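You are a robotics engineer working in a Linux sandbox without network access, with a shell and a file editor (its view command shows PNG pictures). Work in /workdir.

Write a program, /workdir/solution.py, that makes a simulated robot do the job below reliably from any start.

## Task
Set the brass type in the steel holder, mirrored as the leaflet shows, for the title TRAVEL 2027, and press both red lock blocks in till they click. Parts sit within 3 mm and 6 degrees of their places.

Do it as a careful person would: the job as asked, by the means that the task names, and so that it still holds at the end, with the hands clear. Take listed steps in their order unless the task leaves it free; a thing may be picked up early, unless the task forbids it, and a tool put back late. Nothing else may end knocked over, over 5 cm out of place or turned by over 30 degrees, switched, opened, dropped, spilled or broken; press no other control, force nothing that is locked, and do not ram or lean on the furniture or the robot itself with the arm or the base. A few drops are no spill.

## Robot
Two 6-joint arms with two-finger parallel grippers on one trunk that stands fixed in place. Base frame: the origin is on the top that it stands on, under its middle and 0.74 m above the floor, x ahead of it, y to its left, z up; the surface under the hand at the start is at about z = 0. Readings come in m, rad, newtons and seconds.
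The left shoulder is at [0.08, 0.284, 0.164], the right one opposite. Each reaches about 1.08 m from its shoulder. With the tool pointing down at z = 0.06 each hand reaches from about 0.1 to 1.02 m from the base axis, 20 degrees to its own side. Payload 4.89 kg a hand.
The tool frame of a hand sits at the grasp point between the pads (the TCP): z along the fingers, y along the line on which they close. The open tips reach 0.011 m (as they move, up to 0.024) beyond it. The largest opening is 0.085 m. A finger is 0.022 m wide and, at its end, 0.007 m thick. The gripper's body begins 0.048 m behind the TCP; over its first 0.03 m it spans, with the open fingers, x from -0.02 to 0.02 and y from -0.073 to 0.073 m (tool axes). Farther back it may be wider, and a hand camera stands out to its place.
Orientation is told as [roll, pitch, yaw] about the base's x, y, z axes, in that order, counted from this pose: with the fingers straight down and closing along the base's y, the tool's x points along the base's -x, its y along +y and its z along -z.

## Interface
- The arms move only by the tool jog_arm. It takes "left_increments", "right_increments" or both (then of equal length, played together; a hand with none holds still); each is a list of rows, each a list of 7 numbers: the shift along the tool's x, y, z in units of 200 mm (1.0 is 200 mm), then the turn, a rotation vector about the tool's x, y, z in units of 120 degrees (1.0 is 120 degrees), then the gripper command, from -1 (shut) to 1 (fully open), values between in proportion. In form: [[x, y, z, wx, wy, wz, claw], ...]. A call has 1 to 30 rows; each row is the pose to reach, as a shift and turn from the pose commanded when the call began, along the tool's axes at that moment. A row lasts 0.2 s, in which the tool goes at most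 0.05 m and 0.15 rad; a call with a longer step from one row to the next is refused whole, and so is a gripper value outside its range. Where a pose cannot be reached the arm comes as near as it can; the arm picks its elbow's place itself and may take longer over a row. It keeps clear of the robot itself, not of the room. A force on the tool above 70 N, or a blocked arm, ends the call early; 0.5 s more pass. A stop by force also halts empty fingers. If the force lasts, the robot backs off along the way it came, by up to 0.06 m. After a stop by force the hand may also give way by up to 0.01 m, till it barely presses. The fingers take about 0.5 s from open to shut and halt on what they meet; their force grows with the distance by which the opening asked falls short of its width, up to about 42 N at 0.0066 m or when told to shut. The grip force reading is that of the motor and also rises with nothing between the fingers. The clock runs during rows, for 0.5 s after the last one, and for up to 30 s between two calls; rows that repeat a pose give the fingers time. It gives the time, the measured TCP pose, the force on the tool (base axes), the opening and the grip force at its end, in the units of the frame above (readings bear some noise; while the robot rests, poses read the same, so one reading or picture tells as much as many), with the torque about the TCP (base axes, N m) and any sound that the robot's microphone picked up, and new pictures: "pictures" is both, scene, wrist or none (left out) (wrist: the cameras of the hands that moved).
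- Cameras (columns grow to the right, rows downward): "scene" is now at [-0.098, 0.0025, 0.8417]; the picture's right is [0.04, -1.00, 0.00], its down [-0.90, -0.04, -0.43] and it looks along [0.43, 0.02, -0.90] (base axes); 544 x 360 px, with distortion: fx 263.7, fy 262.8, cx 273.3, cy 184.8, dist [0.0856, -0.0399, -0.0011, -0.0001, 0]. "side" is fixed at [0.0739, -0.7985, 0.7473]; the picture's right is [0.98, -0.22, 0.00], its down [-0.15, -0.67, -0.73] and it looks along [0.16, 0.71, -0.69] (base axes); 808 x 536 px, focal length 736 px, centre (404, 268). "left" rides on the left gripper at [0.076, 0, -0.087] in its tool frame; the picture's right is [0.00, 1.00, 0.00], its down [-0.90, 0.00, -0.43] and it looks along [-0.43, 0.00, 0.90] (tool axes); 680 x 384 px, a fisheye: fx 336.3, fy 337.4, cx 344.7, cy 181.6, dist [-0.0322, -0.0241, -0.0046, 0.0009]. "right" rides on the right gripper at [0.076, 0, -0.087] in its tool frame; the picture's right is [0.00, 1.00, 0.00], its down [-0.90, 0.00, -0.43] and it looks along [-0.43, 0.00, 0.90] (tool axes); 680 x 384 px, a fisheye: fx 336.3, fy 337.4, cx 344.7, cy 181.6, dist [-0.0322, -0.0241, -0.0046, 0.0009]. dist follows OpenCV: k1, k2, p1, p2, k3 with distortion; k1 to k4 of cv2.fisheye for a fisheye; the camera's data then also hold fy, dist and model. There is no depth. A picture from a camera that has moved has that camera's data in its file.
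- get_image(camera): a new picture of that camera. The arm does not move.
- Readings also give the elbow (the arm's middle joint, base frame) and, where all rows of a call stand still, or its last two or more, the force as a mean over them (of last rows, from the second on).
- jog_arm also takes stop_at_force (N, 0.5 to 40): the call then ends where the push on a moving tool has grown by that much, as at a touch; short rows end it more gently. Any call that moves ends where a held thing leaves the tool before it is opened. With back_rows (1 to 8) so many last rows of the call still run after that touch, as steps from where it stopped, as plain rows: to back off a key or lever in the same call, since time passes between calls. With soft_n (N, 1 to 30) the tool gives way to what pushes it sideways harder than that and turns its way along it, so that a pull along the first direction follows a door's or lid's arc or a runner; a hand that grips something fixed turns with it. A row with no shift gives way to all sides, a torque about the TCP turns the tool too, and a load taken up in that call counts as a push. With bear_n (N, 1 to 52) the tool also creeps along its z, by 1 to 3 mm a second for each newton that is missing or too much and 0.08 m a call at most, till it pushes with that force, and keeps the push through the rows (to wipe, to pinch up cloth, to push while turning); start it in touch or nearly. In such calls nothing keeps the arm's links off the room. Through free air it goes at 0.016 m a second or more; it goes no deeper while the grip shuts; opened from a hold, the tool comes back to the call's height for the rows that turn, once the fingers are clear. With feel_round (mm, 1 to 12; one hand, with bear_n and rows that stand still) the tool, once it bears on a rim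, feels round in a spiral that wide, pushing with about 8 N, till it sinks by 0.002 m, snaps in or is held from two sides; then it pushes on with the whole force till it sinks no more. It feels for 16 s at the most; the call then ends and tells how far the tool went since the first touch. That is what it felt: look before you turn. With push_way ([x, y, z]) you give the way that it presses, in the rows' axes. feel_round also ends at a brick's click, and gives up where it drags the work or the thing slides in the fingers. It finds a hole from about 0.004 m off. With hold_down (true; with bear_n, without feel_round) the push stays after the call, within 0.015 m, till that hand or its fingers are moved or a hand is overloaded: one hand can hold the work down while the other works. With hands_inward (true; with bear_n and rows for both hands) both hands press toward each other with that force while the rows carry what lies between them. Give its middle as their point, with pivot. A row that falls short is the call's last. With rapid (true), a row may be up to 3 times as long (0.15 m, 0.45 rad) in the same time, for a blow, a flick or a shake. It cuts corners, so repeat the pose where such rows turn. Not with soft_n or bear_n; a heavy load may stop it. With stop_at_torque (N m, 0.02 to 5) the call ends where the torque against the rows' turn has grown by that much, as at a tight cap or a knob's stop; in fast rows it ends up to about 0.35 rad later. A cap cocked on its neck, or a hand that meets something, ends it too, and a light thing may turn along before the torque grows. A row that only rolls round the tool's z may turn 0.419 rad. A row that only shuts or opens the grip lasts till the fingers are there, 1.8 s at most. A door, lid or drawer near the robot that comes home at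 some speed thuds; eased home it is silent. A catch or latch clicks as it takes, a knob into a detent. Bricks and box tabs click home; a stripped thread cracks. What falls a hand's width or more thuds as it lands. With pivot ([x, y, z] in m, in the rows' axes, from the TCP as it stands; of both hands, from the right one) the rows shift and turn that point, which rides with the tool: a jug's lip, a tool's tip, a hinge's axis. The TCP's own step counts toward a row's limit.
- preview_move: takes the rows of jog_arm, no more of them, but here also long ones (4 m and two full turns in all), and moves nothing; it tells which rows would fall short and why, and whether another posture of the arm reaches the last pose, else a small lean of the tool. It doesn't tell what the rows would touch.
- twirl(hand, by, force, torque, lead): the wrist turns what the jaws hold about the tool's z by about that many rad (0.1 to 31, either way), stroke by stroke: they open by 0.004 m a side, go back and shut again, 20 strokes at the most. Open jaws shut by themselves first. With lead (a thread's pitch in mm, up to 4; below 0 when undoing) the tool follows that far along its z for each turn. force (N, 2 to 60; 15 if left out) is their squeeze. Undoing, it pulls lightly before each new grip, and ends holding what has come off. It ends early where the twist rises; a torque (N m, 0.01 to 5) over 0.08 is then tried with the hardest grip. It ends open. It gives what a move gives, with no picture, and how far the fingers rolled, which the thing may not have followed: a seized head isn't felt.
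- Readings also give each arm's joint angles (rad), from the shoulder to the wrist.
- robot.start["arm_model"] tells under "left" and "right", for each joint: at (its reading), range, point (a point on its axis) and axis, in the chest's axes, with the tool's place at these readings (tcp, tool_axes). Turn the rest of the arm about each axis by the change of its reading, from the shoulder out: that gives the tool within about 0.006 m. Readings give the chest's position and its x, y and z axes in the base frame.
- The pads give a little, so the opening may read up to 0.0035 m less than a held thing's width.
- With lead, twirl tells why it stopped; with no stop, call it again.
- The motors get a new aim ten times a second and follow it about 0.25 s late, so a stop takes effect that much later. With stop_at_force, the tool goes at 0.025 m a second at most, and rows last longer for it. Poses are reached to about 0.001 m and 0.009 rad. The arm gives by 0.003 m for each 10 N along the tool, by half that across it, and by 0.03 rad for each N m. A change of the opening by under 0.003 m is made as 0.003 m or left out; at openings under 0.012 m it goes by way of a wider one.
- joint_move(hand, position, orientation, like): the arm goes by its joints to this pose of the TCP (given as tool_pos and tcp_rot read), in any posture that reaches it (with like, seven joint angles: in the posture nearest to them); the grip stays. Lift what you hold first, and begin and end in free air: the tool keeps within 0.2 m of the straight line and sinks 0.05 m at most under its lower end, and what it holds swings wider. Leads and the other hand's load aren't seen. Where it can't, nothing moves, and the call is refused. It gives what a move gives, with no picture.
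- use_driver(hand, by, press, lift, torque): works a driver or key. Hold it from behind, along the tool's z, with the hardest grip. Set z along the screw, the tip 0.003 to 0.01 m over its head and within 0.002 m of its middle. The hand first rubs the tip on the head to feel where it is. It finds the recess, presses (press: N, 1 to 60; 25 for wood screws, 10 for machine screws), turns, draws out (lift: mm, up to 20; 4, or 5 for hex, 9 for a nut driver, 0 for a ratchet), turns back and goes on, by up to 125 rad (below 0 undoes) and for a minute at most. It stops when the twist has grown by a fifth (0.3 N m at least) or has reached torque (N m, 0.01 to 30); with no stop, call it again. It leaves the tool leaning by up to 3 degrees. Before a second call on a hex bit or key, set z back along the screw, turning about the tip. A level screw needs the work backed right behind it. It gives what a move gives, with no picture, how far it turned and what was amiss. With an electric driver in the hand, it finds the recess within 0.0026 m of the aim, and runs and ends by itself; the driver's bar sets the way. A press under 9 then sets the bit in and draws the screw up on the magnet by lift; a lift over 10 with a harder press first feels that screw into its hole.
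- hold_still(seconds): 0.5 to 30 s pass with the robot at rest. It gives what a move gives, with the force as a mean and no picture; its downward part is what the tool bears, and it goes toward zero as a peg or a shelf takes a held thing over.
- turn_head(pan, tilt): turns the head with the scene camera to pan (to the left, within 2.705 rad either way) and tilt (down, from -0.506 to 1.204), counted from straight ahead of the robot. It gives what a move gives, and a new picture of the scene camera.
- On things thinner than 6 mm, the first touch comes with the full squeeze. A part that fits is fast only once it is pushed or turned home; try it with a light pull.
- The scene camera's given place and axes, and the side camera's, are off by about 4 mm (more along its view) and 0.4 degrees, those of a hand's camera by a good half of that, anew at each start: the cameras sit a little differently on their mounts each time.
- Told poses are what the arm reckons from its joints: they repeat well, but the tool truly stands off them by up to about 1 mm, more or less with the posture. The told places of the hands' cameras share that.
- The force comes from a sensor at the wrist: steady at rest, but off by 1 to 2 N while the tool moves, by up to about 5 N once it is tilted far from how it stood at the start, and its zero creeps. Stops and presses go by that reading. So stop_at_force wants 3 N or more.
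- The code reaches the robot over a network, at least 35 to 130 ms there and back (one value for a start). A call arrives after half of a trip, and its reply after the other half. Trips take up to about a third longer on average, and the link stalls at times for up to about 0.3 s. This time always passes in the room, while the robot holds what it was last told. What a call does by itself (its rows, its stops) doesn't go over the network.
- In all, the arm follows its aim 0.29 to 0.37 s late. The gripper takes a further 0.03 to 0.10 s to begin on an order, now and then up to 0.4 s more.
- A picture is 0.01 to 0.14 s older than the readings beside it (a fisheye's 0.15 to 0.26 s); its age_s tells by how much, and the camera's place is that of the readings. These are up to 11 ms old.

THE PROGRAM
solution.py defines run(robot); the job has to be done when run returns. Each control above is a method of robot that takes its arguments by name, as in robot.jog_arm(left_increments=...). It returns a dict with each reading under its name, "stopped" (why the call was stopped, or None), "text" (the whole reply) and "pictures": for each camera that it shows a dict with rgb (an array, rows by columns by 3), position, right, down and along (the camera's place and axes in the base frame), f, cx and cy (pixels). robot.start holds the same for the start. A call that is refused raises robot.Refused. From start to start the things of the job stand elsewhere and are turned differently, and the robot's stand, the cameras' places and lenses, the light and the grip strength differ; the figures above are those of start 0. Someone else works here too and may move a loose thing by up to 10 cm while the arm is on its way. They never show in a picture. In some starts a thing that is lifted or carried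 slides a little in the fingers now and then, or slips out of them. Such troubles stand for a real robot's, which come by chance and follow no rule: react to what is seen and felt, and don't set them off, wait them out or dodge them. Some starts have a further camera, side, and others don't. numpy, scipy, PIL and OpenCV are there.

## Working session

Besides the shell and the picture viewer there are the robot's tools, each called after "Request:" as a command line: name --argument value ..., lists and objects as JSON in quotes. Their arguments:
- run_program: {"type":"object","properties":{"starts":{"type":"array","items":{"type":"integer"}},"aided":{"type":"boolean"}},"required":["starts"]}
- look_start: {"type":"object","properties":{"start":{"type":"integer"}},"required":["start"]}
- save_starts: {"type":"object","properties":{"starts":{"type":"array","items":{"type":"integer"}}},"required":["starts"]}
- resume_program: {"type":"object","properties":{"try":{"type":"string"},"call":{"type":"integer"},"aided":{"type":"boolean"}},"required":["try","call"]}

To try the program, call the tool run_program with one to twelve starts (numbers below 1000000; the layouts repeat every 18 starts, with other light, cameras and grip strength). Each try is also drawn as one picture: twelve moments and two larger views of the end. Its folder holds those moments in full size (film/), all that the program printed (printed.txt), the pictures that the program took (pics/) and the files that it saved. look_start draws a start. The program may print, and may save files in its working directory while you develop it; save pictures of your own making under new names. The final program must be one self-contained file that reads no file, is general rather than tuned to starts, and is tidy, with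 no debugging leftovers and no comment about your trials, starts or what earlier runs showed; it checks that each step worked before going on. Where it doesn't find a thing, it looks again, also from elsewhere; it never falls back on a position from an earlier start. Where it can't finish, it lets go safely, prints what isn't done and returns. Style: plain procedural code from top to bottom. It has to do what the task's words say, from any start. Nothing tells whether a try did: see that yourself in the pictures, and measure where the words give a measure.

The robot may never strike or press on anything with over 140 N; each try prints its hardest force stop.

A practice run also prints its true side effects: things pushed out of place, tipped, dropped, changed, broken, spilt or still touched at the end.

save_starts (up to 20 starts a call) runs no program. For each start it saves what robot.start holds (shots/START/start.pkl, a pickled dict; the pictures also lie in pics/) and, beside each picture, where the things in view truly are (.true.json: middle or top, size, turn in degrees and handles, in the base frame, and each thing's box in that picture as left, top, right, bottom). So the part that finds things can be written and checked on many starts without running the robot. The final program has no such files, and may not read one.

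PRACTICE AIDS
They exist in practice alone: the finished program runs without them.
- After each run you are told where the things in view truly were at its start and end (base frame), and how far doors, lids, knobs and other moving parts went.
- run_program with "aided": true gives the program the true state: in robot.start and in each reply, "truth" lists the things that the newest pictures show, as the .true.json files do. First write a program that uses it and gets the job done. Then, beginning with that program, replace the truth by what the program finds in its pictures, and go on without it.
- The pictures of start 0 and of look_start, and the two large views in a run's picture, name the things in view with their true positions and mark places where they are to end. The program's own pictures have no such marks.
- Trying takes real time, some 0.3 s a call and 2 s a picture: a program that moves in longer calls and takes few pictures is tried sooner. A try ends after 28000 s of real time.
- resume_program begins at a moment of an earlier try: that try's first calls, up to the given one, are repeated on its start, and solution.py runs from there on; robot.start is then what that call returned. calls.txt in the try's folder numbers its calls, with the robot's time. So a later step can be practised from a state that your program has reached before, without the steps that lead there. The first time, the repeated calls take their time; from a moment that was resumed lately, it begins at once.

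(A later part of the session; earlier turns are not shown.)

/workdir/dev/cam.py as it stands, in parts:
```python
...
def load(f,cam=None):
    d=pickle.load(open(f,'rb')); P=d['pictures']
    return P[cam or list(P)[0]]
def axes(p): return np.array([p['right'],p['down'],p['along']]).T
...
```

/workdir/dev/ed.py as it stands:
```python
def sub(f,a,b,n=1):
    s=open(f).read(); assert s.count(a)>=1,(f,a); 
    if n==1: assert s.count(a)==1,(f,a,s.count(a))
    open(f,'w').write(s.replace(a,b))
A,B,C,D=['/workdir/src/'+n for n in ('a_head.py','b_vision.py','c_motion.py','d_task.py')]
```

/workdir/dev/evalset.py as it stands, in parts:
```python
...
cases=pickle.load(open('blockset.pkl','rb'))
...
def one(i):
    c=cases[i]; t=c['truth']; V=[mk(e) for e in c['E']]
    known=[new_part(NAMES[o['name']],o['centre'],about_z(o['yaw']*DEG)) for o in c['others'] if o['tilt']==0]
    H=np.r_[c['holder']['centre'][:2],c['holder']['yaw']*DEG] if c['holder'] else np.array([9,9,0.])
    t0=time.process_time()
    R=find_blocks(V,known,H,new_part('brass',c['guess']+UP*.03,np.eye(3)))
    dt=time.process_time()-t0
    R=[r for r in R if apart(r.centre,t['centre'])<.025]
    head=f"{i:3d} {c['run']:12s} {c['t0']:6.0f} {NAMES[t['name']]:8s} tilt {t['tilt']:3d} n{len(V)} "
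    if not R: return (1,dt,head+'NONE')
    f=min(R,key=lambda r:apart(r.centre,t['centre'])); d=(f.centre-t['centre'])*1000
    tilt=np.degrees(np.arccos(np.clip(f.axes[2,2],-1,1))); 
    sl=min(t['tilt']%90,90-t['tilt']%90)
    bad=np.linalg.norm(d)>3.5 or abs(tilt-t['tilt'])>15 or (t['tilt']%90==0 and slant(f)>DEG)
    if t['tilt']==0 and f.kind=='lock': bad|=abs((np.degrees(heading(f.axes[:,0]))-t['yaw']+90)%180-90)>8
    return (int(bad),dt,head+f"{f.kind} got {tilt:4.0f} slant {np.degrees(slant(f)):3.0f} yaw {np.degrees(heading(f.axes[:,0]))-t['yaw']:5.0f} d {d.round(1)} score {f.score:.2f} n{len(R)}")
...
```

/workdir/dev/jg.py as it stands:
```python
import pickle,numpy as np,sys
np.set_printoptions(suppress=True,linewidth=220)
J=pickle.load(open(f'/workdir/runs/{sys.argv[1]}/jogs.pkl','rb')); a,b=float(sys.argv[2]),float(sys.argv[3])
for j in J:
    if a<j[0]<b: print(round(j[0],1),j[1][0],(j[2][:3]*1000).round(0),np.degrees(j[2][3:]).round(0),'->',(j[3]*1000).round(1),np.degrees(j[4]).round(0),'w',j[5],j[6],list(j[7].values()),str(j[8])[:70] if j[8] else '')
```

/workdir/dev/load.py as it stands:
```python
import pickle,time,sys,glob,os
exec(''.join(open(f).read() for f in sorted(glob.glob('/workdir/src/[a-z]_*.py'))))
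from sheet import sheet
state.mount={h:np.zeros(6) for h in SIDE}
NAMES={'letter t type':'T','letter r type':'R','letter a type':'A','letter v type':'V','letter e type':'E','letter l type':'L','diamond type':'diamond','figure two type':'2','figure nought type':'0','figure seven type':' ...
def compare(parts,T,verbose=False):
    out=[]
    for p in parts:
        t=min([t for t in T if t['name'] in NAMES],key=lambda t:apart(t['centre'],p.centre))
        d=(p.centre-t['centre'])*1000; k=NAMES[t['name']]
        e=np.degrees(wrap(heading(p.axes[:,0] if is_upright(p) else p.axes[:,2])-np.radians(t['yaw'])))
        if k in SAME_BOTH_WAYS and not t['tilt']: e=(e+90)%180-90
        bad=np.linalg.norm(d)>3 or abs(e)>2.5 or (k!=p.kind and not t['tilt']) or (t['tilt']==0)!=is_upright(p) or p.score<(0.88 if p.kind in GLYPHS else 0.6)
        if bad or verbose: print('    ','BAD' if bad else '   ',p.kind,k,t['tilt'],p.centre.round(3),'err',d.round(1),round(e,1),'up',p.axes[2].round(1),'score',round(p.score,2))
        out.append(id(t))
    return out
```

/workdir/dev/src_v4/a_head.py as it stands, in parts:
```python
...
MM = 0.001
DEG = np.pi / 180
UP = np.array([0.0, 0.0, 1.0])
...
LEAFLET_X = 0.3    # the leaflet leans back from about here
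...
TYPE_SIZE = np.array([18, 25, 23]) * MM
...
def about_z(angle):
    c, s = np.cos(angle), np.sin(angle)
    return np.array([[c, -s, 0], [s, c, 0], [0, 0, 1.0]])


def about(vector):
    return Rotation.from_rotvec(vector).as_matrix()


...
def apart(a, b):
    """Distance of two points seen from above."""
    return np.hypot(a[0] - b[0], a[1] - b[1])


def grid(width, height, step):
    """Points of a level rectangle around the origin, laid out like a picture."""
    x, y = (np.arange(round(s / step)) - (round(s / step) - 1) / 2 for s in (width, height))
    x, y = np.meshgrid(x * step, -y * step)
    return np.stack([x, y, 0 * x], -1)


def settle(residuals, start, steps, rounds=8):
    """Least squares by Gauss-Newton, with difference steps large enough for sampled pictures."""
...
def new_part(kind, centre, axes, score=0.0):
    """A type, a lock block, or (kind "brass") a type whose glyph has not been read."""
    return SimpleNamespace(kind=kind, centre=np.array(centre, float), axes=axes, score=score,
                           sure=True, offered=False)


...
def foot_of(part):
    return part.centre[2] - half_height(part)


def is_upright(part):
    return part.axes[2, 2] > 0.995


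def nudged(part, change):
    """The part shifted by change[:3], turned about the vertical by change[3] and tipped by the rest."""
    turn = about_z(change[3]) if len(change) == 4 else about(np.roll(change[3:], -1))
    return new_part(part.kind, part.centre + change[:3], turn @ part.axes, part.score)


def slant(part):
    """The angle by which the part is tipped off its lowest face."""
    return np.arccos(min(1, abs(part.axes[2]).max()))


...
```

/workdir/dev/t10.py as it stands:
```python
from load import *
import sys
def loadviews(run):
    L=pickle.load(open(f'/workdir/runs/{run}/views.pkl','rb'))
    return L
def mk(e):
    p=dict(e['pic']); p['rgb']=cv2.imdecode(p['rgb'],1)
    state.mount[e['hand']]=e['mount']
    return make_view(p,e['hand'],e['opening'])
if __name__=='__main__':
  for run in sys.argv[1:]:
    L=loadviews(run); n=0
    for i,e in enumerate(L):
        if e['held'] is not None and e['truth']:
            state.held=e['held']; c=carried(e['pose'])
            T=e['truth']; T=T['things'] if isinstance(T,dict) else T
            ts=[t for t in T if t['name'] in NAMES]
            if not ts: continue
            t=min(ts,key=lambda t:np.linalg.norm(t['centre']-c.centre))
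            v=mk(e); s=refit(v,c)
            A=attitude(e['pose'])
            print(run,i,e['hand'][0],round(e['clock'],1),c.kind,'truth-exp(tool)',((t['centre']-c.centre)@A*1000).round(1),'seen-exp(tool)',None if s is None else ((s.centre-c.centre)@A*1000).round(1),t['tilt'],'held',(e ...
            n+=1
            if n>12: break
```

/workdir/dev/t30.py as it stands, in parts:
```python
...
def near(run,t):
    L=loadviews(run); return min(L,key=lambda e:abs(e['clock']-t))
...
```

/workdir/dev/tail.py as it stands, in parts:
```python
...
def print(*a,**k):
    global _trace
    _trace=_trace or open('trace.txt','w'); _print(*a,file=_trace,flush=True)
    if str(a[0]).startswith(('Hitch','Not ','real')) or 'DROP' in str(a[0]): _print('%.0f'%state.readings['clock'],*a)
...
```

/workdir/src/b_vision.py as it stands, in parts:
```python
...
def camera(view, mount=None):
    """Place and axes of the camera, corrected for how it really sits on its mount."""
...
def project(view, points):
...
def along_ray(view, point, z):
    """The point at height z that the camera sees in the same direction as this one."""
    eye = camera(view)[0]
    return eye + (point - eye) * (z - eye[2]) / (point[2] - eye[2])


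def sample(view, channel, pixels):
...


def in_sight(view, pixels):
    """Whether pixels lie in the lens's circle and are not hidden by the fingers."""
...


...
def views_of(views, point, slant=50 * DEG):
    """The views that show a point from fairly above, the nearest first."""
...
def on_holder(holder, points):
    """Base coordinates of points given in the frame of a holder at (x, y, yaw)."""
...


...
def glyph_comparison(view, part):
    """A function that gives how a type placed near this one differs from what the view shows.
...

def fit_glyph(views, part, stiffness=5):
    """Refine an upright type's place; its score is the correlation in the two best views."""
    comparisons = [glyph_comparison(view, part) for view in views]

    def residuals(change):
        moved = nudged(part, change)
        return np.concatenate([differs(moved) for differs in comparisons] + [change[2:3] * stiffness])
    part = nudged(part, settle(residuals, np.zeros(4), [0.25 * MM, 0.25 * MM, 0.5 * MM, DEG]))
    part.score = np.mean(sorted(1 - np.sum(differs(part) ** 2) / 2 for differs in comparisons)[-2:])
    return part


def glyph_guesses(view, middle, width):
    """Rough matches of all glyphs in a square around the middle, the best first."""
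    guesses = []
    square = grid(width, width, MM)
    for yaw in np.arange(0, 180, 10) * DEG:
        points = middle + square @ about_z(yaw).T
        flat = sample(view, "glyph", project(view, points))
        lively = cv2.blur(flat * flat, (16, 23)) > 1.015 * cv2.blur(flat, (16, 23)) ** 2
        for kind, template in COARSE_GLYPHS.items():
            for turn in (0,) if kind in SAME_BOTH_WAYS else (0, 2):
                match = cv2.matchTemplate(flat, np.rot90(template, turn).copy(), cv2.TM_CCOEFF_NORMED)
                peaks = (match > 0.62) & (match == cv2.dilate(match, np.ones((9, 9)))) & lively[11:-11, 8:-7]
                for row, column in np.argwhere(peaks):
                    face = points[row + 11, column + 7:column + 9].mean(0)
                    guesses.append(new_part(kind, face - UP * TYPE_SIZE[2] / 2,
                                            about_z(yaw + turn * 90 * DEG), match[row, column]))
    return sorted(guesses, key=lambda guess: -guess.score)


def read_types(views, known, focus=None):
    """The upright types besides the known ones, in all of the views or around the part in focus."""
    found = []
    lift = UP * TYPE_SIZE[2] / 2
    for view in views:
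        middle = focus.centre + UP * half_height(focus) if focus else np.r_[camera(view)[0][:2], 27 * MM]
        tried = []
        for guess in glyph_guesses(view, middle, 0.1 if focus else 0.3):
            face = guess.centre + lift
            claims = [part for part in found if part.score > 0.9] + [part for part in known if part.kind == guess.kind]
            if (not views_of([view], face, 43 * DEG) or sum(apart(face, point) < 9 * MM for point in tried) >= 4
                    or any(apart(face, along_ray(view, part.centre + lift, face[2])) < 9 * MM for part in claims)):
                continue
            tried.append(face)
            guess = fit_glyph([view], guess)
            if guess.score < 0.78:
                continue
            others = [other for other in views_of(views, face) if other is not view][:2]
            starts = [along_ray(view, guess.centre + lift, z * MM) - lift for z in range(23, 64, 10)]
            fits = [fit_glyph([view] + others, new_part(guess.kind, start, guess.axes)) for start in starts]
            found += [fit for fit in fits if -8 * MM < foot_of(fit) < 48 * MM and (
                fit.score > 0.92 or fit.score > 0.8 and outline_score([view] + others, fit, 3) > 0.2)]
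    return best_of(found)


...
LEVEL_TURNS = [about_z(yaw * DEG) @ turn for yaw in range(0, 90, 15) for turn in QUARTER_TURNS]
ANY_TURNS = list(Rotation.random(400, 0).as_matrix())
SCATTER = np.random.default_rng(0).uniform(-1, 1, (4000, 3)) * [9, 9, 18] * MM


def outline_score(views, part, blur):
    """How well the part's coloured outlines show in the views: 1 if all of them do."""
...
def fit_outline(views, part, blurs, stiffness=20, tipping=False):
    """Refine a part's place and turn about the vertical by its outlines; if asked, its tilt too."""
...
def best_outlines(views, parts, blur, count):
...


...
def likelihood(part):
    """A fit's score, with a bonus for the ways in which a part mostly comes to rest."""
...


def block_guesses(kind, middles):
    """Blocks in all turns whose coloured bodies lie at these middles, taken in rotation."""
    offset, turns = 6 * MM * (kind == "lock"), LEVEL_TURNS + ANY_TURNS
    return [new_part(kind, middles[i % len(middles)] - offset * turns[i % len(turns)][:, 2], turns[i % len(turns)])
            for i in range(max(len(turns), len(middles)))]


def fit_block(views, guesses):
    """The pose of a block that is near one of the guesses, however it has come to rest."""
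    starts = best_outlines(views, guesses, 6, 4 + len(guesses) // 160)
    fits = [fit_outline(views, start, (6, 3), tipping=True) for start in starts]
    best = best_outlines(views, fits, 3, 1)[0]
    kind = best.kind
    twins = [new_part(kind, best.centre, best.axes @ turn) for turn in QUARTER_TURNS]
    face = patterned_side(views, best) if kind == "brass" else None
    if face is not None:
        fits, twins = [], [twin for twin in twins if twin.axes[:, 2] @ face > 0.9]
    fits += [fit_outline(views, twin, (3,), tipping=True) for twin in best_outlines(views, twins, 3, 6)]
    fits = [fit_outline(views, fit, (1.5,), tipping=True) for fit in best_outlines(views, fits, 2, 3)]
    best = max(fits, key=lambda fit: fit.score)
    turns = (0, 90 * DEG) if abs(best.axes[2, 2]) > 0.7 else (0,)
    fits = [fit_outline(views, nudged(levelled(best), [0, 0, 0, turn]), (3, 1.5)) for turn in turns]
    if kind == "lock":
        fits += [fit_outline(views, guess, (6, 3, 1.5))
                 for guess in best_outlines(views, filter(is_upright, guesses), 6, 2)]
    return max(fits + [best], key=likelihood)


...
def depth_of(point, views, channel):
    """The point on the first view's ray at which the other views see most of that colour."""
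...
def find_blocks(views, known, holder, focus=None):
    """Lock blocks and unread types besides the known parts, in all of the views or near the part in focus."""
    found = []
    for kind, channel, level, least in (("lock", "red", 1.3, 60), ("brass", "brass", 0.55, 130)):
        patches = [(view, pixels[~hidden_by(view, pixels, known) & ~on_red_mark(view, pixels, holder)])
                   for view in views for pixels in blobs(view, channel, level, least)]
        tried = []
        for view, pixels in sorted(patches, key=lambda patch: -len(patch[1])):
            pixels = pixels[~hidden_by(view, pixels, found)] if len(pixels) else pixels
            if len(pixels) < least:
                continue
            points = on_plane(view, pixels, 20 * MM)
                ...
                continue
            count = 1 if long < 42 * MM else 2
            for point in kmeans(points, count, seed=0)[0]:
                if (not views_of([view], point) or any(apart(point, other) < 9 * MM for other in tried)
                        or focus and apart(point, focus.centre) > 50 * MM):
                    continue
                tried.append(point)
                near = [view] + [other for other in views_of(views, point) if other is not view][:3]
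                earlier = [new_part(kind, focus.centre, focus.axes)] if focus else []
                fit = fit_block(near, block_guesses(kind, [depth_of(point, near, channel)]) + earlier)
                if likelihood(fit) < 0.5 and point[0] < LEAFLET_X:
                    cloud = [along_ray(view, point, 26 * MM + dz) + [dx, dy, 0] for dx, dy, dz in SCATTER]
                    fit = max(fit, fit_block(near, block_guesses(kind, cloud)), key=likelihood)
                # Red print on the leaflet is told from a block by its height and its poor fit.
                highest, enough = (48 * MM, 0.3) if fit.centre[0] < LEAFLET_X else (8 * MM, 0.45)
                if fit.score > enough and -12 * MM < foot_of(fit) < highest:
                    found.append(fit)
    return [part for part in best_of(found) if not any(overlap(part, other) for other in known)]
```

```bash
cd /workdir/dev; cat > t40.py <<'E'
from evalset import *
c=cases[173]; t=c['truth']; V=[mk(e) for e in c['E']]
for v in V:
    px=project(v,np.array(t['centre'])+UP*.013).astype(int); print(v.picture['rgb'][px[1]-3:px[1]+4,px[0]-3:px[0]+4].mean((0,1)),v.picture['rgb'].mean((0,1)))
cv2.imwrite('/tmp/a.png',np.hstack([v.picture['rgb'] for v in V])[...,::-1])
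R=[]
for i,c in enumerate(cases):
    t=c['truth']
    if 'lock' in t['name'] and t['tilt']==0:
        r=[]
        for e in c['E']:
            v=mk(e); px=project(v,np.array(t['centre'])+UP*.013+grid(.008,.008,.002)).reshape(-1,2)
            rgb=v.picture['rgb'][np.int32(px[:,1]).clip(0,383),np.int32(px[:,0])].mean(0)+6
            r.append(3*(rgb[0]-rgb[1])/(rgb[0]+rgb[1]))
        R.append((np.median(r).round(2),i,c['run'],np.round(r,2),rgb.round()))
for r in sorted(R,key=lambda r:r[0])[:14]: print(*r)
E
python3 t40.py; grep -B6 -A4 "not where" ../runs/028_start46/trace.txt | cut -c1-220
```

```text
[149.67346939  59.59183673  47.97959184] [111.26524586 121.14091988  94.51195236]
[144.71428571  57.75510204  45.59183673] [125.60582491 136.9775046  108.31237362]
[123.67346939  45.46938776  31.42857143] [91.91905637 98.54085861 75.04622013]
1.22 173 028_start47 [1.21 1.22 1.3 ] [129.  51.  37.]
1.25 174 028_start47 [1.16 1.25 1.28] [144.  58.  43.]
1.27 86 027_start24 [1.63 1.54 0.98 1.  ] [223. 111. 109.]
1.37 134 028_start41 [1.42 1.45 1.31 1.3 ] [199.  79.  66.]
1.38 120 028_start39 [1.27 1.39 1.43 1.37] [175.  65.  51.]
1.38 169 028_start46 [1.22 1.11 1.53 1.79] [197.  50.  38.]
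1.42 24 026_start5 [1.28 1.48 1.52 1.37] [185.  69.  57.]
1.42 106 027_start29 [1.58 1.42 1.28] [115.  46.  39.]
1.43 15 026_start2 [1.32 1.16 1.62 1.54] [196.  63.  53.]
1.43 115 027_start31 [1.78 1.52 0.82 1.35] [238.  90.  84.]
1.44 105 027_start29 [1.29 1.44 1.62] [129.  39.  27.]
1.46 1 026_start10 [1.31 1.17 1.62 1.86] [197.  46.  35.]
1.46 70 027_start17 [1.25 1.4  1.52 1.67] [149.  42.  31.]
1.47 5 026_start11 [1.34 1.47 1.63] [152.  45.  32.]
         fit_holder 1 H[227.8 -72.4] 81.63 n53 sh0.87 d [-0.1  0.1 -0.1] 
 573.8 l   refit(view, L[ 201.4 -102.    29.5] y81.8 up[0. 0. 1.] s0.00) -> L[ 201.  -102.3   29.5] y82.8 up[0. 0. 1.] s0.97
 575.2 l examine(lock[ 256.9 -414.9   15.1] y144.3 up[ 0. -0.  1.] s0.87?)
 597.7   stock 4 views [lock[ 257. -416.   13.] y147.0 up[0. 0. 1.] s0.70?] gone []
 597.7 l pick(lock[ 257. -416.   13.] y147.0 up[0. 0. 1.] s0.70, 5.7066, 0, 0.0030)
 607.5 l   refit(view, lock[ 257. -416.   13.] y147.0 up[0. 0. 1.] s0.70) -> None
Hitch with the lock: the lock is not where it was seen.
 633.6   stock 4 views [lock[ 246.8 -503.6   13. ] y146.5 up[-0. -0.  1.] s0.82?] gone []
 633.6 l examine(lock[ 246.8 -503.6   13. ] y146.5 up[-0. -0.  1.] s0.82?)
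 646.5   stock 2 views [lock[ 246.8 -503.8   13. ] y-33.7 up[0. 0. 1.] s0.81?] gone []
 646.5 l move_aside(lock[ 246.8 -503.8   13. ] y-33.7 up[0. 0. 1.] s0.81)
```

View /tmp/a.png

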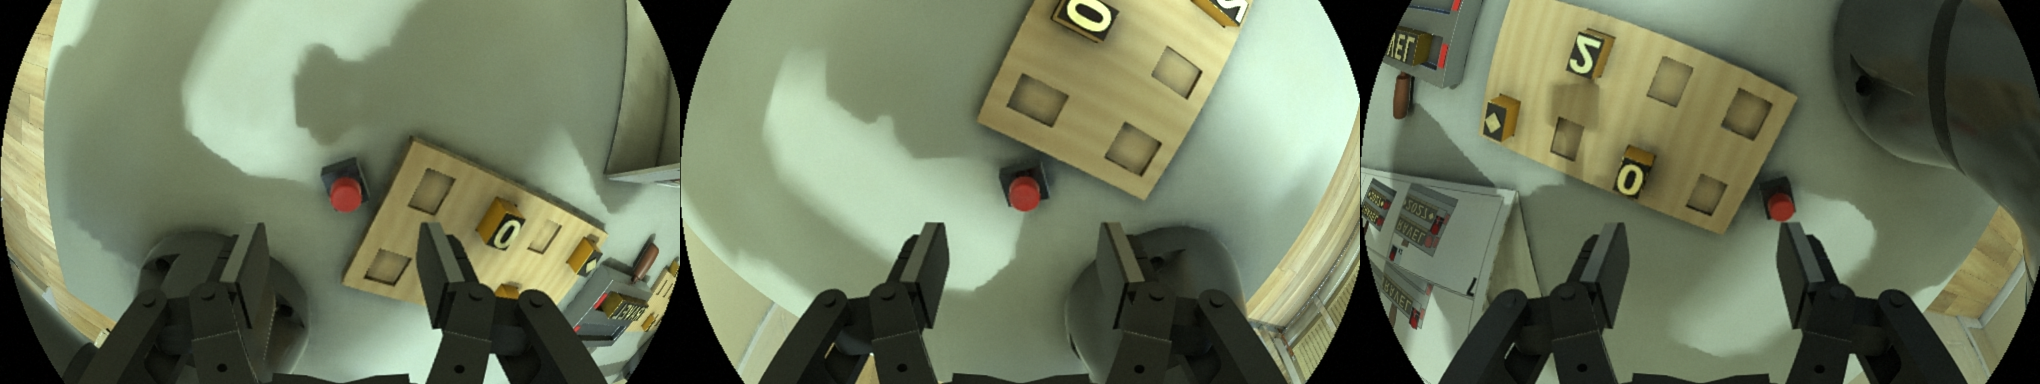

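```bash
cd /workdir/dev; cat > t41.py <<'E'
from t10 import *
for d in sorted(glob.glob('../runs/02[678]_start*')):
    L=pickle.load(open(d+'/views.pkl','rb'))[::6]; hs=[]; ls=[]; bg=[]; mk_=[]
    for e in L:
        T=e['truth']
        if not T: continue
        T=T['things'] if isinstance(T,dict) else T
        v=mk(e); rgb=cv2.GaussianBlur(v.picture['rgb'].astype(np.float32),(0,0),1)+6; red=3*(rgb[...,0]-rgb[...,1])/(rgb[...,0]+rgb[...,1]); v.channels['raw']=red
        bg.append(np.percentile(red[20:220,120:560],90))
        for t in T:
            if 'holder' in t['name']:
                h=np.r_[np.array(t['centre'][:2])-about_z(t['yaw']*DEG)[:2,1]*.0,t['yaw']*DEG]
                P=on_holder(h,[[0,y*MM,.02] for y in range(60,90,3)])
                px=project(v,P)
                if in_sight(v,px).all(): hs.append(np.percentile(sample(v,'raw',px),80))
            if 'lock' in t['name'] and t['tilt']==0:
                px=project(v,np.array(t['centre'])+UP*.013+grid(.008,.008,.002)).reshape(-1,2)
                if in_sight(v,px).all() and views_of([v],np.array(t['centre'])): ls.append(np.median(sample(v,'raw',px)))
    q=lambda a,p: np.percentile(a,p).round(2) if len(a) else None
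    print(d[8:],'handle',q(hs,[10,50,95]),'lock',q(ls,[10,50,90]),'bg',q(bg,[50,100]))
E
python3 t41.py
```

```text
026_start10 handle [0.51 0.54 0.73] lock [1.62 1.72 1.83] bg [0.29 0.35]
026_start11 handle [0.57 0.6  0.66] lock [0.86 1.42 1.69] bg [0.24 0.32]
026_start13 handle [0.55 0.63 0.67] lock [1.65 1.8  1.95] bg [0.26 0.33]
026_start2 handle [0.7  0.72 0.73] lock [1.13 1.42 1.83] bg [0.29 0.32]
026_start3 handle [0.58 0.63 0.7 ] lock [1.15 1.46 1.7 ] bg [0.29 0.31]
026_start4 handle [0.63 0.72 0.75] lock [0.9  1.61 1.78] bg [0.28 0.34]
026_start5 handle [0.46 0.56 0.6 ] lock [1.25 1.61 1.8 ] bg [0.23 0.28]
026_start6 handle [0.68 0.73 0.79] lock [0.88 1.68 1.81] bg [0.31 0.42]
026_start7 handle [0.78 0.82 0.84] lock [1.55 1.79 1.94] bg [0.28 0.35]
026_start9 handle [0.71 0.73 0.82] lock [1.22 1.41 1.57] bg [0.33 0.44]
027_start1 handle [0.62 0.7  0.74] lock [1.64 1.66 1.79] bg [0.21 0.34]
027_start12 handle [0.53 0.62 0.67] lock [1.   1.6  1.82] bg [0.31 0.36]
027_start14 handle [0.5  0.65 0.68] lock [1.27 1.61 1.73] bg [0.22 0.26]
027_start17 handle [0.57 0.59 0.67] lock [1.43 1.6  1.72] bg [0.24 0.28]
027_start22 handle [0.64 0.72 0.75] lock [0.97 1.57 1.75] bg [0.35 0.41]
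027_start23 handle [0.07 0.47 0.59] lock [1.29 1.59 1.8 ] bg [0.23 0.25]
027_start24 handle [0.4  0.52 0.65] lock [0.91 1.53 1.72] bg [0.15 0.32]
027_start25 handle [0.62 0.7  0.76] lock [1.38 1.76 1.87] bg [0.28 0.33]
027_start29 handle [0.56 0.67 0.72] lock [1.2  1.46 1.73] bg [0.24 0.33]
027_start31 handle [0.53 0.6  0.68] lock [1.39 1.59 1.8 ] bg [0.25 0.32]
028_start39 handle [0.58 0.63 0.7 ] lock [1.23 1.55 1.68] bg [0.34 0.42]
028_start40 handle [0.56 0.64 0.67] lock [1.36 1.58 1.74] bg [0.19 0.28]
028_start41 handle [0.48 0.55 0.59] lock [1.42 1.64 1.81] bg [0.21 0.27]
028_start42 handle [0.62 0.69 0.72] lock [1.26 1.61 1.7 ] bg [0.28 0.31]
028_start43 handle [0.64 0.69 0.75] lock [1.49 1.68 1.79] bg [0.3 0.4]
028_start44 handle [0.62 0.68 0.73] lock [1.68 1.71 1.72] bg [0.19 0.23]
028_start45 handle [0.59 0.62 0.65] lock [1.23 1.34 1.5 ] bg [0.21 0.25]
028_start46 handle [0.38 0.46 0.6 ] lock [1.22 1.52 1.64] bg [0.22 0.29]
028_start47 handle [0.34 0.45 0.58] lock [1.11 1.27 1.5 ] bg [0.08 0.35]
028_start49 handle [0.52 0.59 0.68] lock [1.52 1.72 1.8 ] bg [0.24 0.31]
028_start51 handle [0.44 0.53 0.78] lock [1.33 1.5  1.81] bg [0.36 0.39]
028_start53 handle [0.67 0.69 0.71] lock [1.08 1.4  1.44] bg [0.29 0.35]
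```

```bash
cd /workdir/dev; sed -i 's/(("lock", "red", 1.3, 60), /(("lock", "red", 1.1, 60), /' ../src/b_vision.py; cat > t42.py <<'E'
from evalset import *
def f(p): return '%s %s up%s s%.2f'%(p.kind,(p.centre*1000).round(1),p.axes[2].round(2),p.score)
def fit_tipped(views, part):
    for _ in range(2):
        facing=[v for v in views if (camera(v)[0]-part.centre)@part.axes[:,2]>0.45*np.linalg.norm(camera(v)[0]-part.centre)]
        if not facing: part.score=0; return part
        comparisons = [glyph_comparison(view, part) for view in facing]
        def residuals(change):
            moved = nudged(part, change)
            return np.concatenate([differs(moved) for differs in comparisons] + [change[2:3] * 5])
        part = nudged(part, settle(residuals, np.zeros(6), [0.25 * MM, 0.25 * MM, 0.5 * MM, DEG,2*DEG,2*DEG]))
    part.score = np.mean(sorted(1 - np.sum(differs(part) ** 2) / 2 for differs in comparisons)[-2:])*(len(facing)>1)
    return part
for i,c in enumerate(cases):
    t=c['truth']
    if not 10<t['tilt']<75 or 'lock' in t['name'] or i in (151,152,153,154,155,157,158): continue
    V=[mk(e) for e in c['E']]; print(i,t['name'],t['centre'],t['tilt'])
    for v in V:
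        G=[g for g in glyph_guesses(v,np.array(t['centre'])+UP*.012,.08) if apart(g.centre,t['centre'])<.016][:3]
        for g in G:
            s0=g.score; g=fit_glyph([v],g)
            if g.score<.78: print('    ',g.kind,round(s0,2),round(g.score,2)); continue
            t0=time.time(); lift=UP*TYPE_SIZE[2]/2; R=[]
            for z in range(23,64,10):
                face=along_ray(v,g.centre+lift,z*MM); sight=camera(v)[0]-face; sight/=np.linalg.norm(sight)
                tip=about(np.cross(UP,sight))
                R.append(fit_tipped(V,new_part(g.kind,face-tip@lift,tip@g.axes)))
            print('    ',g.kind,round(s0,2),round(g.score,2),f(max(R,key=lambda r:r.score)),round(time.time()-t0,1))
E
python3 t42.py
```

```text
59 figure nought type [0.22, 0.169, 0.02] 68
     L 0.69 0.81 L [239.4 146.3  13. ] up[ 0.59 -0.76  0.27] s0.56 0.3
     L 0.64 0.82 L [227.8 175.   62.1] up[ 0.46 -0.86  0.21] s0.56 0.3
     L 0.65 0.74
     L 0.63 0.74
     L 0.63 0.74
123 letter a type [0.222, 0.271, 0.02] 73
     L 0.64 0.63
     L 0.63 0.62
     L 0.66 0.69
     L 0.63 0.68
131 figure seven type [0.159, -0.18, 0.02] 68
     7 0.77 0.87 7 [ 159.5 -180.5   20.4] up[-0.92  0.06  0.39] s0.92 0.3
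     7 0.71 0.87 7 [ 159.7 -180.5   20.1] up[-0.91  0.07  0.4 ] s0.92 0.3
     7 0.67 0.71
148 letter a type [0.145, 0.005, 0.035] 54
     T 0.63 0.67
     L 0.76 0.89 L [140.4  27.6  15.6] up[0.17 0.49 0.85] s0.69 0.4
     L 0.71 0.78 L [144.6  12.   54.5] up[ 0.69 -0.38  0.62] s0.63 0.3
     L 0.7 0.78
     E 0.67 0.72
     L 0.65 0.73
     L 0.64 0.72
149 letter a type [0.147, 0.007, 0.035] 44
     L 0.67 0.75
     L 0.65 0.76
     L 0.65 0.65
     A 0.9 0.97 A [147.2   7.6  35.6] up[ 0.02 -0.71  0.71] s0.99 0.3
     V 0.83 0.87 V [146.9   7.7  35.6] up[-0.03  0.7   0.71] s0.89 0.4
     L 0.76 0.83 L [141.8  30.8  23.2] up[0.58 0.62 0.52] s0.68 0.3
     L 0.69 0.81 L [150.3  -2.9  21.2] up[-0.4  -0.27  0.88] s0.66 0.4
150 letter a type [0.149, 0.005, 0.034] 35
     A 0.96 0.98 A [148.2   6.6  34.3] up[ 0.01 -0.58  0.82] s0.98 0.3
     V 0.87 0.89 V [148.    6.6  34.3] up[-0.01  0.58  0.82] s0.89 0.3
     A 0.77 0.98 A [148.2   6.6  34.3] up[ 0.01 -0.58  0.82] s0.98 0.3
     L 0.68 0.76
     2 0.65 0.66
     A 0.65 0.78 A [148.2   6.6  34.3] up[ 0.01 -0.58  0.82] s0.98 0.3
     L 0.67 0.75
     L 0.67 0.75
     L 0.64 0.73
     A 0.74 0.84 A [148.2   6.6  34.3] up[ 0.01 -0.58  0.82] s0.98 0.3
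     V 0.72 0.73
     L 0.65 0.72
156 letter a type [0.149, 0.005, 0.034] 35
     A 0.76 0.85 A [148.2   6.7  34.7] up[ 0.02 -0.58  0.81] s0.97 0.3
     V 0.74 0.75
     L 0.64 0.68
     L 0.65 0.71
     L 0.65 0.7
     L 0.64 0.71
     L 0.67 0.76
     L 0.63 0.76
     A 0.62 0.78 A [148.2   6.7  34.7] up[ 0.02 -0.58  0.81] s0.97 0.5
     A 0.92 0.98 A [148.2   6.7  34.7] up[ 0.02 -0.58  0.81] s0.97 0.3
     V 0.8 0.89 V [148.1   6.7  34.6] up[-0.02  0.57  0.82] s0.88 0.3
     A 0.75 0.98 A [148.2   6.7  34.7] up[ 0.02 -0.58  0.81] s0.97 0.3
159 letter a type [0.149, 0.005, 0.034] 35
     A 0.75 0.85 A [148.1   6.5  34.8] up[ 0.02 -0.58  0.82] s0.97 0.3
     V 0.72 0.76
     L 0.66 0.72
     L 0.65 0.71
     L 0.64 0.7
     L 0.63 0.71
     L 0.67 0.75
     A 0.63 0.78 A [148.1   6.5  34.8] up[ 0.02 -0.58  0.82] s0.97 0.3
     L 0.63 0.75
     A 0.9 0.98 A [148.1   6.5  34.8] up[ 0.02 -0.58  0.82] s0.97 0.3
     V 0.83 0.89 V [147.9   6.5  34.8] up[-0.03  0.57  0.82] s0.88 0.3
     A 0.75 0.98 A [148.1   6.5  34.8] up[ 0.02 -0.58  0.82] s0.97 0.3
```

```bash
cd /workdir/dev; python3 - <<'E'
from ed import *
sub(B,'''def block_guesses(kind, middles):
    """Blocks in all turns whose coloured bodies lie at these middles, taken in rotation."""
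    offset, turns = 6 * MM * (kind == "lock"), LEVEL_TURNS + ANY_TURNS
    return [new_part(kind, middles[i % len(middles)] - offset * turns[i % len(turns)][:, 2], turns[i % len(turns)])
            for i in range(max(len(turns), len(middles)))]


def fit_block(views, guesses):
    """The pose of a block that is near one of the guesses, however it has come to rest."""
    starts = best_outlines(views, guesses, 6, 4 + len(guesses) // 160)
    fits = [fit_outline(views, start, (6, 3), tipping=True) for start in starts]
    best = best_outlines(views, fits, 3, 1)[0]
    kind = best.kind
''','''def fit_block(views, kind, middle, earlier):
    """The pose of a block whose coloured body is near this middle, however it has come to rest."""
    offset = 6 * MM * (kind == "lock")
    guesses = [new_part(kind, middle - offset * axes[:, 2], axes) for axes in LEVEL_TURNS + ANY_TURNS]
    starts = best_outlines(views, guesses, 6, 5) + [new_part(kind, part.centre, part.axes) for part in earlier]
    best = best_outlines(views, [fit_outline(views, start, (6, 3), tipping=True) for start in starts], 3, 1)[0]
    fits = [best]
''')
sub(B,'''                earlier = [new_part(kind, focus.centre, focus.axes)] if focus else []
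                fit = fit_block(near, block_guesses(kind, [depth_of(point, near, channel)]) + earlier)
                if likelihood(fit) < 0.5 and point[0] < LEAFLET_X:
                    cloud = [along_ray(view, point, 26 * MM + dz) + [dx, dy, 0] for dx, dy, dz in SCATTER]
                    fit = max(fit, fit_block(near, block_guesses(kind, cloud)), key=likelihood)
''','''                fit = fit_block(near, kind, depth_of(point, near, channel), [focus] if focus else [])
''')
sub(B,'''    starts = best_outlines(views, guesses, 6, 5) + [new_part(kind, part.centre, part.axes) for part in earlier]
    best = best_outlines(views, [fit_outline(views, start, (6, 3), tipping=True) for start in starts], 3, 1)[0]
    fits = [best]
''','''    starts = best_outlines(views, guesses, 6, 5) + [new_part(kind, part.centre, part.axes) for part in earlier]
    fits = [fit_outline(views, start, (6, 3), tipping=True) for start in starts]
    best = best_outlines(views, fits, 3, 1)[0]
''')
sub(B,'''SCATTER = np.random.default_rng(0).uniform(-1, 1, (4000, 3)) * [9, 9, 18] * MM
''','')
sub(B,'''def fit_glyph(views, part, stiffness=5):
    """Refine an upright type's place; its score is the correlation in the two best views."""''','''def fit_glyph(views, part, stiffness=5, tipping=False):
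    """Refine a type's place, and its tilt if asked; its score is the correlation in the two best views."""''')
sub(B,'''    part = nudged(part, settle(residuals, np.zeros(4), [0.25 * MM, 0.25 * MM, 0.5 * MM, DEG]))
''','''    steps = [0.25 * MM, 0.25 * MM, 0.5 * MM, DEG] + [2 * DEG] * 2 * tipping
    part = nudged(part, settle(residuals, np.zeros(len(steps)), steps))
''')
sub(B,'''def glyph_guesses(view''','''def fit_tilted(views, start):
    """A tilted type, from a start that is first tipped to face the first view; its kind is left open."""
    def sight(view, part):
        way = camera(view)[0] - part.centre
        return way / np.linalg.norm(way)
    tip, lift = about(np.cross(UP, sight(views[0], start))), UP * TYPE_SIZE[2] / 2
    part = new_part(start.kind, start.centre + lift - tip @ lift, tip @ start.axes)
    for _ in range(2):
        facing = [view for view in views if sight(view, part) @ part.axes[:, 2] > 0.45]
        part = fit_glyph(facing, part, tipping=True) if len(facing) > 1 else new_part(part.kind, part.centre, part.axes)
    return new_part("brass", part.centre, part.axes, part.score)


def glyph_guesses(view''')
sub(B,'''            others = [other for other in views_of(views, face) if other is not view][:2]
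            starts = [along_ray(view, guess.centre + lift, z * MM) - lift for z in range(23, 64, 10)]
            fits = [fit_glyph([view] + others, new_part(guess.kind, start, guess.axes)) for start in starts]
            found += [fit for fit in fits if -8 * MM < foot_of(fit) < 48 * MM and (
                fit.score > 0.92 or fit.score > 0.8 and outline_score([view] + others, fit, 3) > 0.2)]
''','''            near = [view] + [other for other in views_of(views, face) if other is not view]
            starts = [new_part(guess.kind, along_ray(view, guess.centre + lift, z * MM) - lift, guess.axes)
                      for z in range(23, 64, 10)]
            fits = [fit_glyph(near[:3], start) for start in starts]
            if max(fit.score for fit in fits) < 0.92 and guess.score > 0.82:
                tilted = [fit_tilted(near[:4], start) for start in starts]
                fits += [fit for fit in tilted if fit.score > 0.9 and fit.axes[2, 2] < np.cos(15 * DEG)]
            found += [fit for fit in fits if -8 * MM < foot_of(fit) < 48 * MM and (
                fit.score > 0.92 and is_upright(fit) or fit.score > 0.8 and outline_score(near[:3], fit, 3) > 0.2)]
''')
sub(B,'''"""The upright types besides the known ones,''','''"""The types that show their glyph, besides the known ones,''')
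E
python3 - <<'E'
import re
s=open('/workdir/dev/evalset.py').read()
s=s.replace("R=find_blocks(V,known,H,new_part('brass',c['guess']+UP*.03,np.eye(3)))","focus=new_part('brass',c['guess'],np.eye(3)); ty=read_types(V,known,focus); R=ty+find_blocks(V,known+ty,H,focus)")
s=s.replace("for o in c['others'] if o['tilt']==0]","for o in c['others'] if o['tilt']==0 and apart(o['centre'],t['centre'])>.008]")
open('/workdir/dev/evalset.py','w').write(s)
E
OMP_NUM_THREADS=1 OPENBLAS_NUM_THREADS=1 python3 evalset.py > new.txt; grep -E "^BAD|^bad|028_start44" new.txt
```

```text
BAD 114 027_start31     989 lock     tilt   0 n4 lock got    7 slant   7 yaw   179 d [ 0.2 -0.1  1.6] score 0.71 n1
BAD 128 028_start41     898 2        tilt  90 n4 brass got   90 slant  42 yaw   180 d [ 0.2  0.2 -0.7] score 0.61 n1
BAD 146 028_start43     662 lock     tilt   0 n4 lock got    0 slant   0 yaw   -86 d [-0.1 -0.5  2.7] score 0.47 n1
BAD 147 028_start43    1043 lock     tilt 102 n3 lock got    0 slant   0 yaw   171 d [-0.   7.8 -8.9] score 0.41 n1
    148 028_start44     335 A        tilt  54 n4 brass got   56 slant  34 yaw  -181 d [-0.1 -0.1 -0.6] score 0.49 n1
    149 028_start44     389 A        tilt  44 n4 brass got   45 slant  45 yaw     1 d [0.2 0.6 0.6] score 0.99 n1
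    150 028_start44     476 A        tilt  35 n4 brass got   35 slant  35 yaw     0 d [-0.8  1.6  0.3] score 0.98 n1
    151 028_start44     546 A        tilt  35 n4 brass got   35 slant  35 yaw     0 d [-0.6  1.6  0.9] score 0.97 n1
    152 028_start44     603 A        tilt  35 n4 brass got   36 slant  36 yaw     0 d [-0.8  1.6  0.8] score 0.97 n1
    153 028_start44     653 A        tilt  35 n4 brass got   36 slant  36 yaw     1 d [-1.   1.7  0.9] score 0.97 n1
    154 028_start44     737 A        tilt  35 n4 brass got   35 slant  35 yaw     0 d [-0.7  1.5  0.6] score 0.96 n1
    155 028_start44     790 A        tilt  35 n4 brass got   35 slant  35 yaw     1 d [-0.8  1.5  1.2] score 0.98 n1
    156 028_start44     869 A        tilt  35 n4 brass got   36 slant  36 yaw     1 d [-0.8  1.7  0.7] score 0.97 n1
    157 028_start44     913 A        tilt  35 n4 brass got   36 slant  36 yaw     1 d [-1.   1.6  1.4] score 0.97 n1
    158 028_start44     960 A        tilt  35 n4 brass got   36 slant  36 yaw    -0 d [-0.5  1.5  1.1] score 0.98 n1
    159 028_start44    1038 A        tilt  35 n4 brass got   35 slant  35 yaw     1 d [-0.9  1.5  0.8] score 0.97 n1
BAD 185 028_start51     726 lock     tilt   0 n4 lock got    5 slant   5 yaw   179 d [-0.3  0.4 -0.6] score 0.78 n1
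bad 5 of 163 time 3.116288345177913
```

```bash
cd /workdir/dev; python3 - <<'E'
from ed import *
sub(B,'''    return max(fits + [best], key=likelihood)
''','''    return max(fits + [best] * (slant(best) > 8 * DEG), key=likelihood)
''')
E
python3 jg.py 028_start43 1058 1100 | cut -c1-230;  python3 jg.py 028_start43 680 692 | cut -c1-230
```

```text
1060.0 l [180. 393.  82.] [-15.   9.  35.] -> [180.8 393.1  81.3] [  0.  36. -15.] w 0.0448 [-1.5 -1.6  0.3] ['wrist'] 
1061.3 l [181. 393.  66.] [-13.   8.  35.] -> [180.5 393.1  66.1] [  0.  36. -13.] w 0.0448 [-1.  -1.3  0. ] [] 
1063.4 l [181. 393.  32.] [-13.   8.  35.] -> [180.8 392.7  32. ] [  0.  36. -13.] w 0.0448 [-1.2 -1.6  0.3] [4] 
1065.3 l [158. 398.  32.] [-13.   8.  35.] -> [170.  395.2  31.7] [  0.  36. -13.] w 0.0448 [-1.  -1.3  0.3] [4] 
1066.2 l [170. 395.  32.] [-13.   8.  35.] -> [170.  395.2  32.8] [ -1.  36. -14.] w 0.0448 [-1.2 -1.1 -0.2] [4] 
1067.4 l [170. 395.  32.] [-13.   8.  35.] -> [170.4 395.1  33.1] [ -1.  36. -14.] w 0.012 [ 1.5 -2.   3.3] [] 
1068.5 l [170. 395.  32.] [-13.   8.  35.] -> [169.6 395.1  32.4] [ -1.  36. -14.] w 0.022 [-0.4 -1.3  0.5] [] 
1069.4 l [184. 377.  97.] [-13.   8.  35.] -> [169.7 395.1  32.4] [ -1.  36. -14.] w 0.0216 [-0.6 -1.3  0.6] [] 
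1070.2 l [184. 377.  97.] [-13.   8.  35.] -> [169.7 395.2  32.4] [ -1.  36. -14.] w 0.0216 [-1.  -1.9  0.3] [] 
1071.1 l [184. 377.  97.] [-14.   8.  35.] -> [169.7 395.2  32.4] [ -1.  36. -14.] w 0.0216 [-0.8 -1.7  0.3] [] 
1072.0 l [184. 377.  97.] [-14.   8.  35.] -> [169.7 395.2  32.5] [ -1.  36. -14.] w 0.022 [-0.7 -1.5  0. ] [] 
1072.9 l [184. 377.  97.] [-14.   8.  35.] -> [169.7 395.2  32.5] [ -1.  36. -14.] w 0.022 [-0.7 -1.5  0.4] [] 
1073.8 l [184. 377.  97.] [-14.   8.  35.] -> [169.7 395.2  32.5] [ -1.  36. -14.] w 0.022 [-0.6 -1.6  0.5] [] 
1074.7 l [184. 377.  97.] [-14.   8.  35.] -> [169.7 395.2  32.5] [ -1.  36. -14.] w 0.022 [-0.8 -1.5  0.1] [] 
1075.5 l [184. 377.  97.] [-14.   8.  35.] -> [169.7 395.2  32.5] [ -1.  36. -14.] w 0.022 [-0.5 -1.4  1. ] [] 
1076.4 l [184. 377.  97.] [-14.   8.  35.] -> [169.7 395.2  32.5] [ -1.  36. -14.] w 0.022 [-0.6 -1.6  0.8] [] 
1077.3 l [184. 377.  97.] [-14.   8.  35.] -> [169.7 395.2  32.5] [ -1.  36. -14.] w 0.022 [-0.8 -1.1  0.3] [] 
1078.2 l [184. 377.  97.] [-14.   8.  35.] -> [169.7 395.2  32.5] [ -1.  36. -14.] w 0.022 [-0.9 -1.8  0.4] [] 
1079.0 l [184. 377.  97.] [-14.   8.  35.] -> [169.7 395.2  32.5] [ -1.  36. -14.] w 0.022 [-1.1 -1.4  0.6] [] 
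1079.9 l [184. 377.  97.] [-14.   8.  35.] -> [169.7 395.2  32.5] [ -1.  36. -14.] w 0.022 [-0.7 -1.5  0.5] [] 
1080.8 l [184. 377.  97.] [-14.   8.  35.] -> [169.7 395.2  32.5] [ -1.  36. -14.] w 0.022 [-1.  -1.7  0.2] [] 
1081.7 l [184. 377.  97.] [-14.   8.  35.] -> [169.7 395.2  32.5] [ -1.  36. -14.] w 0.022 [-0.7 -1.5  0.3] [] 
1082.5 l [184. 377.  97.] [-14.   8.  35.] -> [169.7 395.2  32.5] [ -1.  36. -14.] w 0.022 [-0.8 -1.5  0.7] [] 
1083.5 l [184. 377.  97.] [-14.   8.  35.] -> [169.7 395.2  32.5] [ -1.  36. -14.] w 0.022 [-0.4 -1.6  0.6] [] 
1084.3 l [184. 377.  97.] [-14.   8.  35.] -> [169.7 395.2  32.5] [ -1.  36. -14.] w 0.022 [-0.7 -1.5  0.5] [] 
1085.2 l [184. 377.  97.] [-14.   8.  35.] -> [169.7 395.2  32.5] [ -1.  36. -14.] w 0.022 [-1.  -1.5  0.4] [] 
1086.1 l [184. 377.  97.] [-14.   8.  35.] -> [169.7 395.2  32.5] [ -1.  36. -14.] w 0.022 [-0.5 -1.5  0.6] [] 
1087.0 l [184. 377.  97.] [-14.   8.  35.] -> [169.7 395.2  32.5] [ -1.  36. -14.] w 0.022 [-1.  -1.4  0.7] [] 
1087.8 l [184. 377.  97.] [-14.   8.  35.] -> [169.7 395.2  32.5] [ -1.  36. -14.] w 0.022 [-1.  -1.6  0.7] [] 
1088.8 l [184. 377.  97.] [-14.   8.  35.] -> [169.7 395.2  32.5] [ -1.  36. -14.] w 0.022 [-0.9 -1.5  0.7] [] 
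1089.8 l [184. 377.  97.] [-14.   8.  35.] -> [169.7 395.2  32.5] [ -1.  36. -14.] w 0.022 [-0.6 -1.7  0.4] [] 
1091.5 l [182. 392.  97.] [-14.   8.  35.] -> [182.2 392.2  96.6] [ -1.  36. -14.] w 0.022 [-0.9 -1.7 -0.4] [] 
1096.2 l [220.  62.  97.] [69.  0.  0.] -> [220.7  61.1  97.5] [-0. -0. 69.] w 0.0852 [-1.   0.4 -0.2] [] 
1097.6 l [181.  53.  97.] [76.  0.  0.] -> [181.7  52.2  96.9] [-0. -0. 76.] w 0.0852 [-0.4 -0.3  0. ] ['wrist'] 
681.8 l [176. 350.  92.] [-18.  11.  34.] -> [175.6 350.   92.9] [  0.  36. -18.] w 0.0484 [-1.  -1.9  0.6] ['wrist'] 
683.2 l [175. 348.  66.] [-22.  13.  33.] -> [174.2 347.8  66. ] [  0.  36. -22.] w 0.0484 [-0.4 -1.2  0.4] [] 
684.9 l [175. 348.  42.] [-22.  13.  33.] -> [175.1 348.1  42.2] [  0.  36. -21.] w 0.0484 [-1.3 -1.7  0.4] [4] 
686.7 l [160. 354.  42.] [-22.  13.  33.] -> [160.2 354.5  41.9] [  0.  36. -21.] w 0.0484 [ 0.  -1.4  0.7] [4] 
687.5 l [160. 354.  42.] [-22.  13.  33.] -> [160.3 354.4  41.9] [  0.  36. -21.] w 0.0484 [-0.6 -1.4  0.5] [4] 
688.8 l [160. 354.  42.] [-22.  13.  33.] -> [160.5 354.5  42.4] [ -0.  36. -22.] w 0.016 [-0.8 -1.6  2.5] [] 
689.9 l [172. 349.  97.] [-22.  13.  33.] -> [172.4 349.3  86.7] [  0.  36. -21.] w 0.0 [-0.5 -0.5  0. ] [] stopped in row 3 (left hand): the held thing left the tool; the comman
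690.9 l [172. 349.  87.] [-22.  13.  33.] -> [172.2 349.3  86.5] [  0.  36. -21.] w 0.01 [-1.1 -1.3 -0.2] [] 
```

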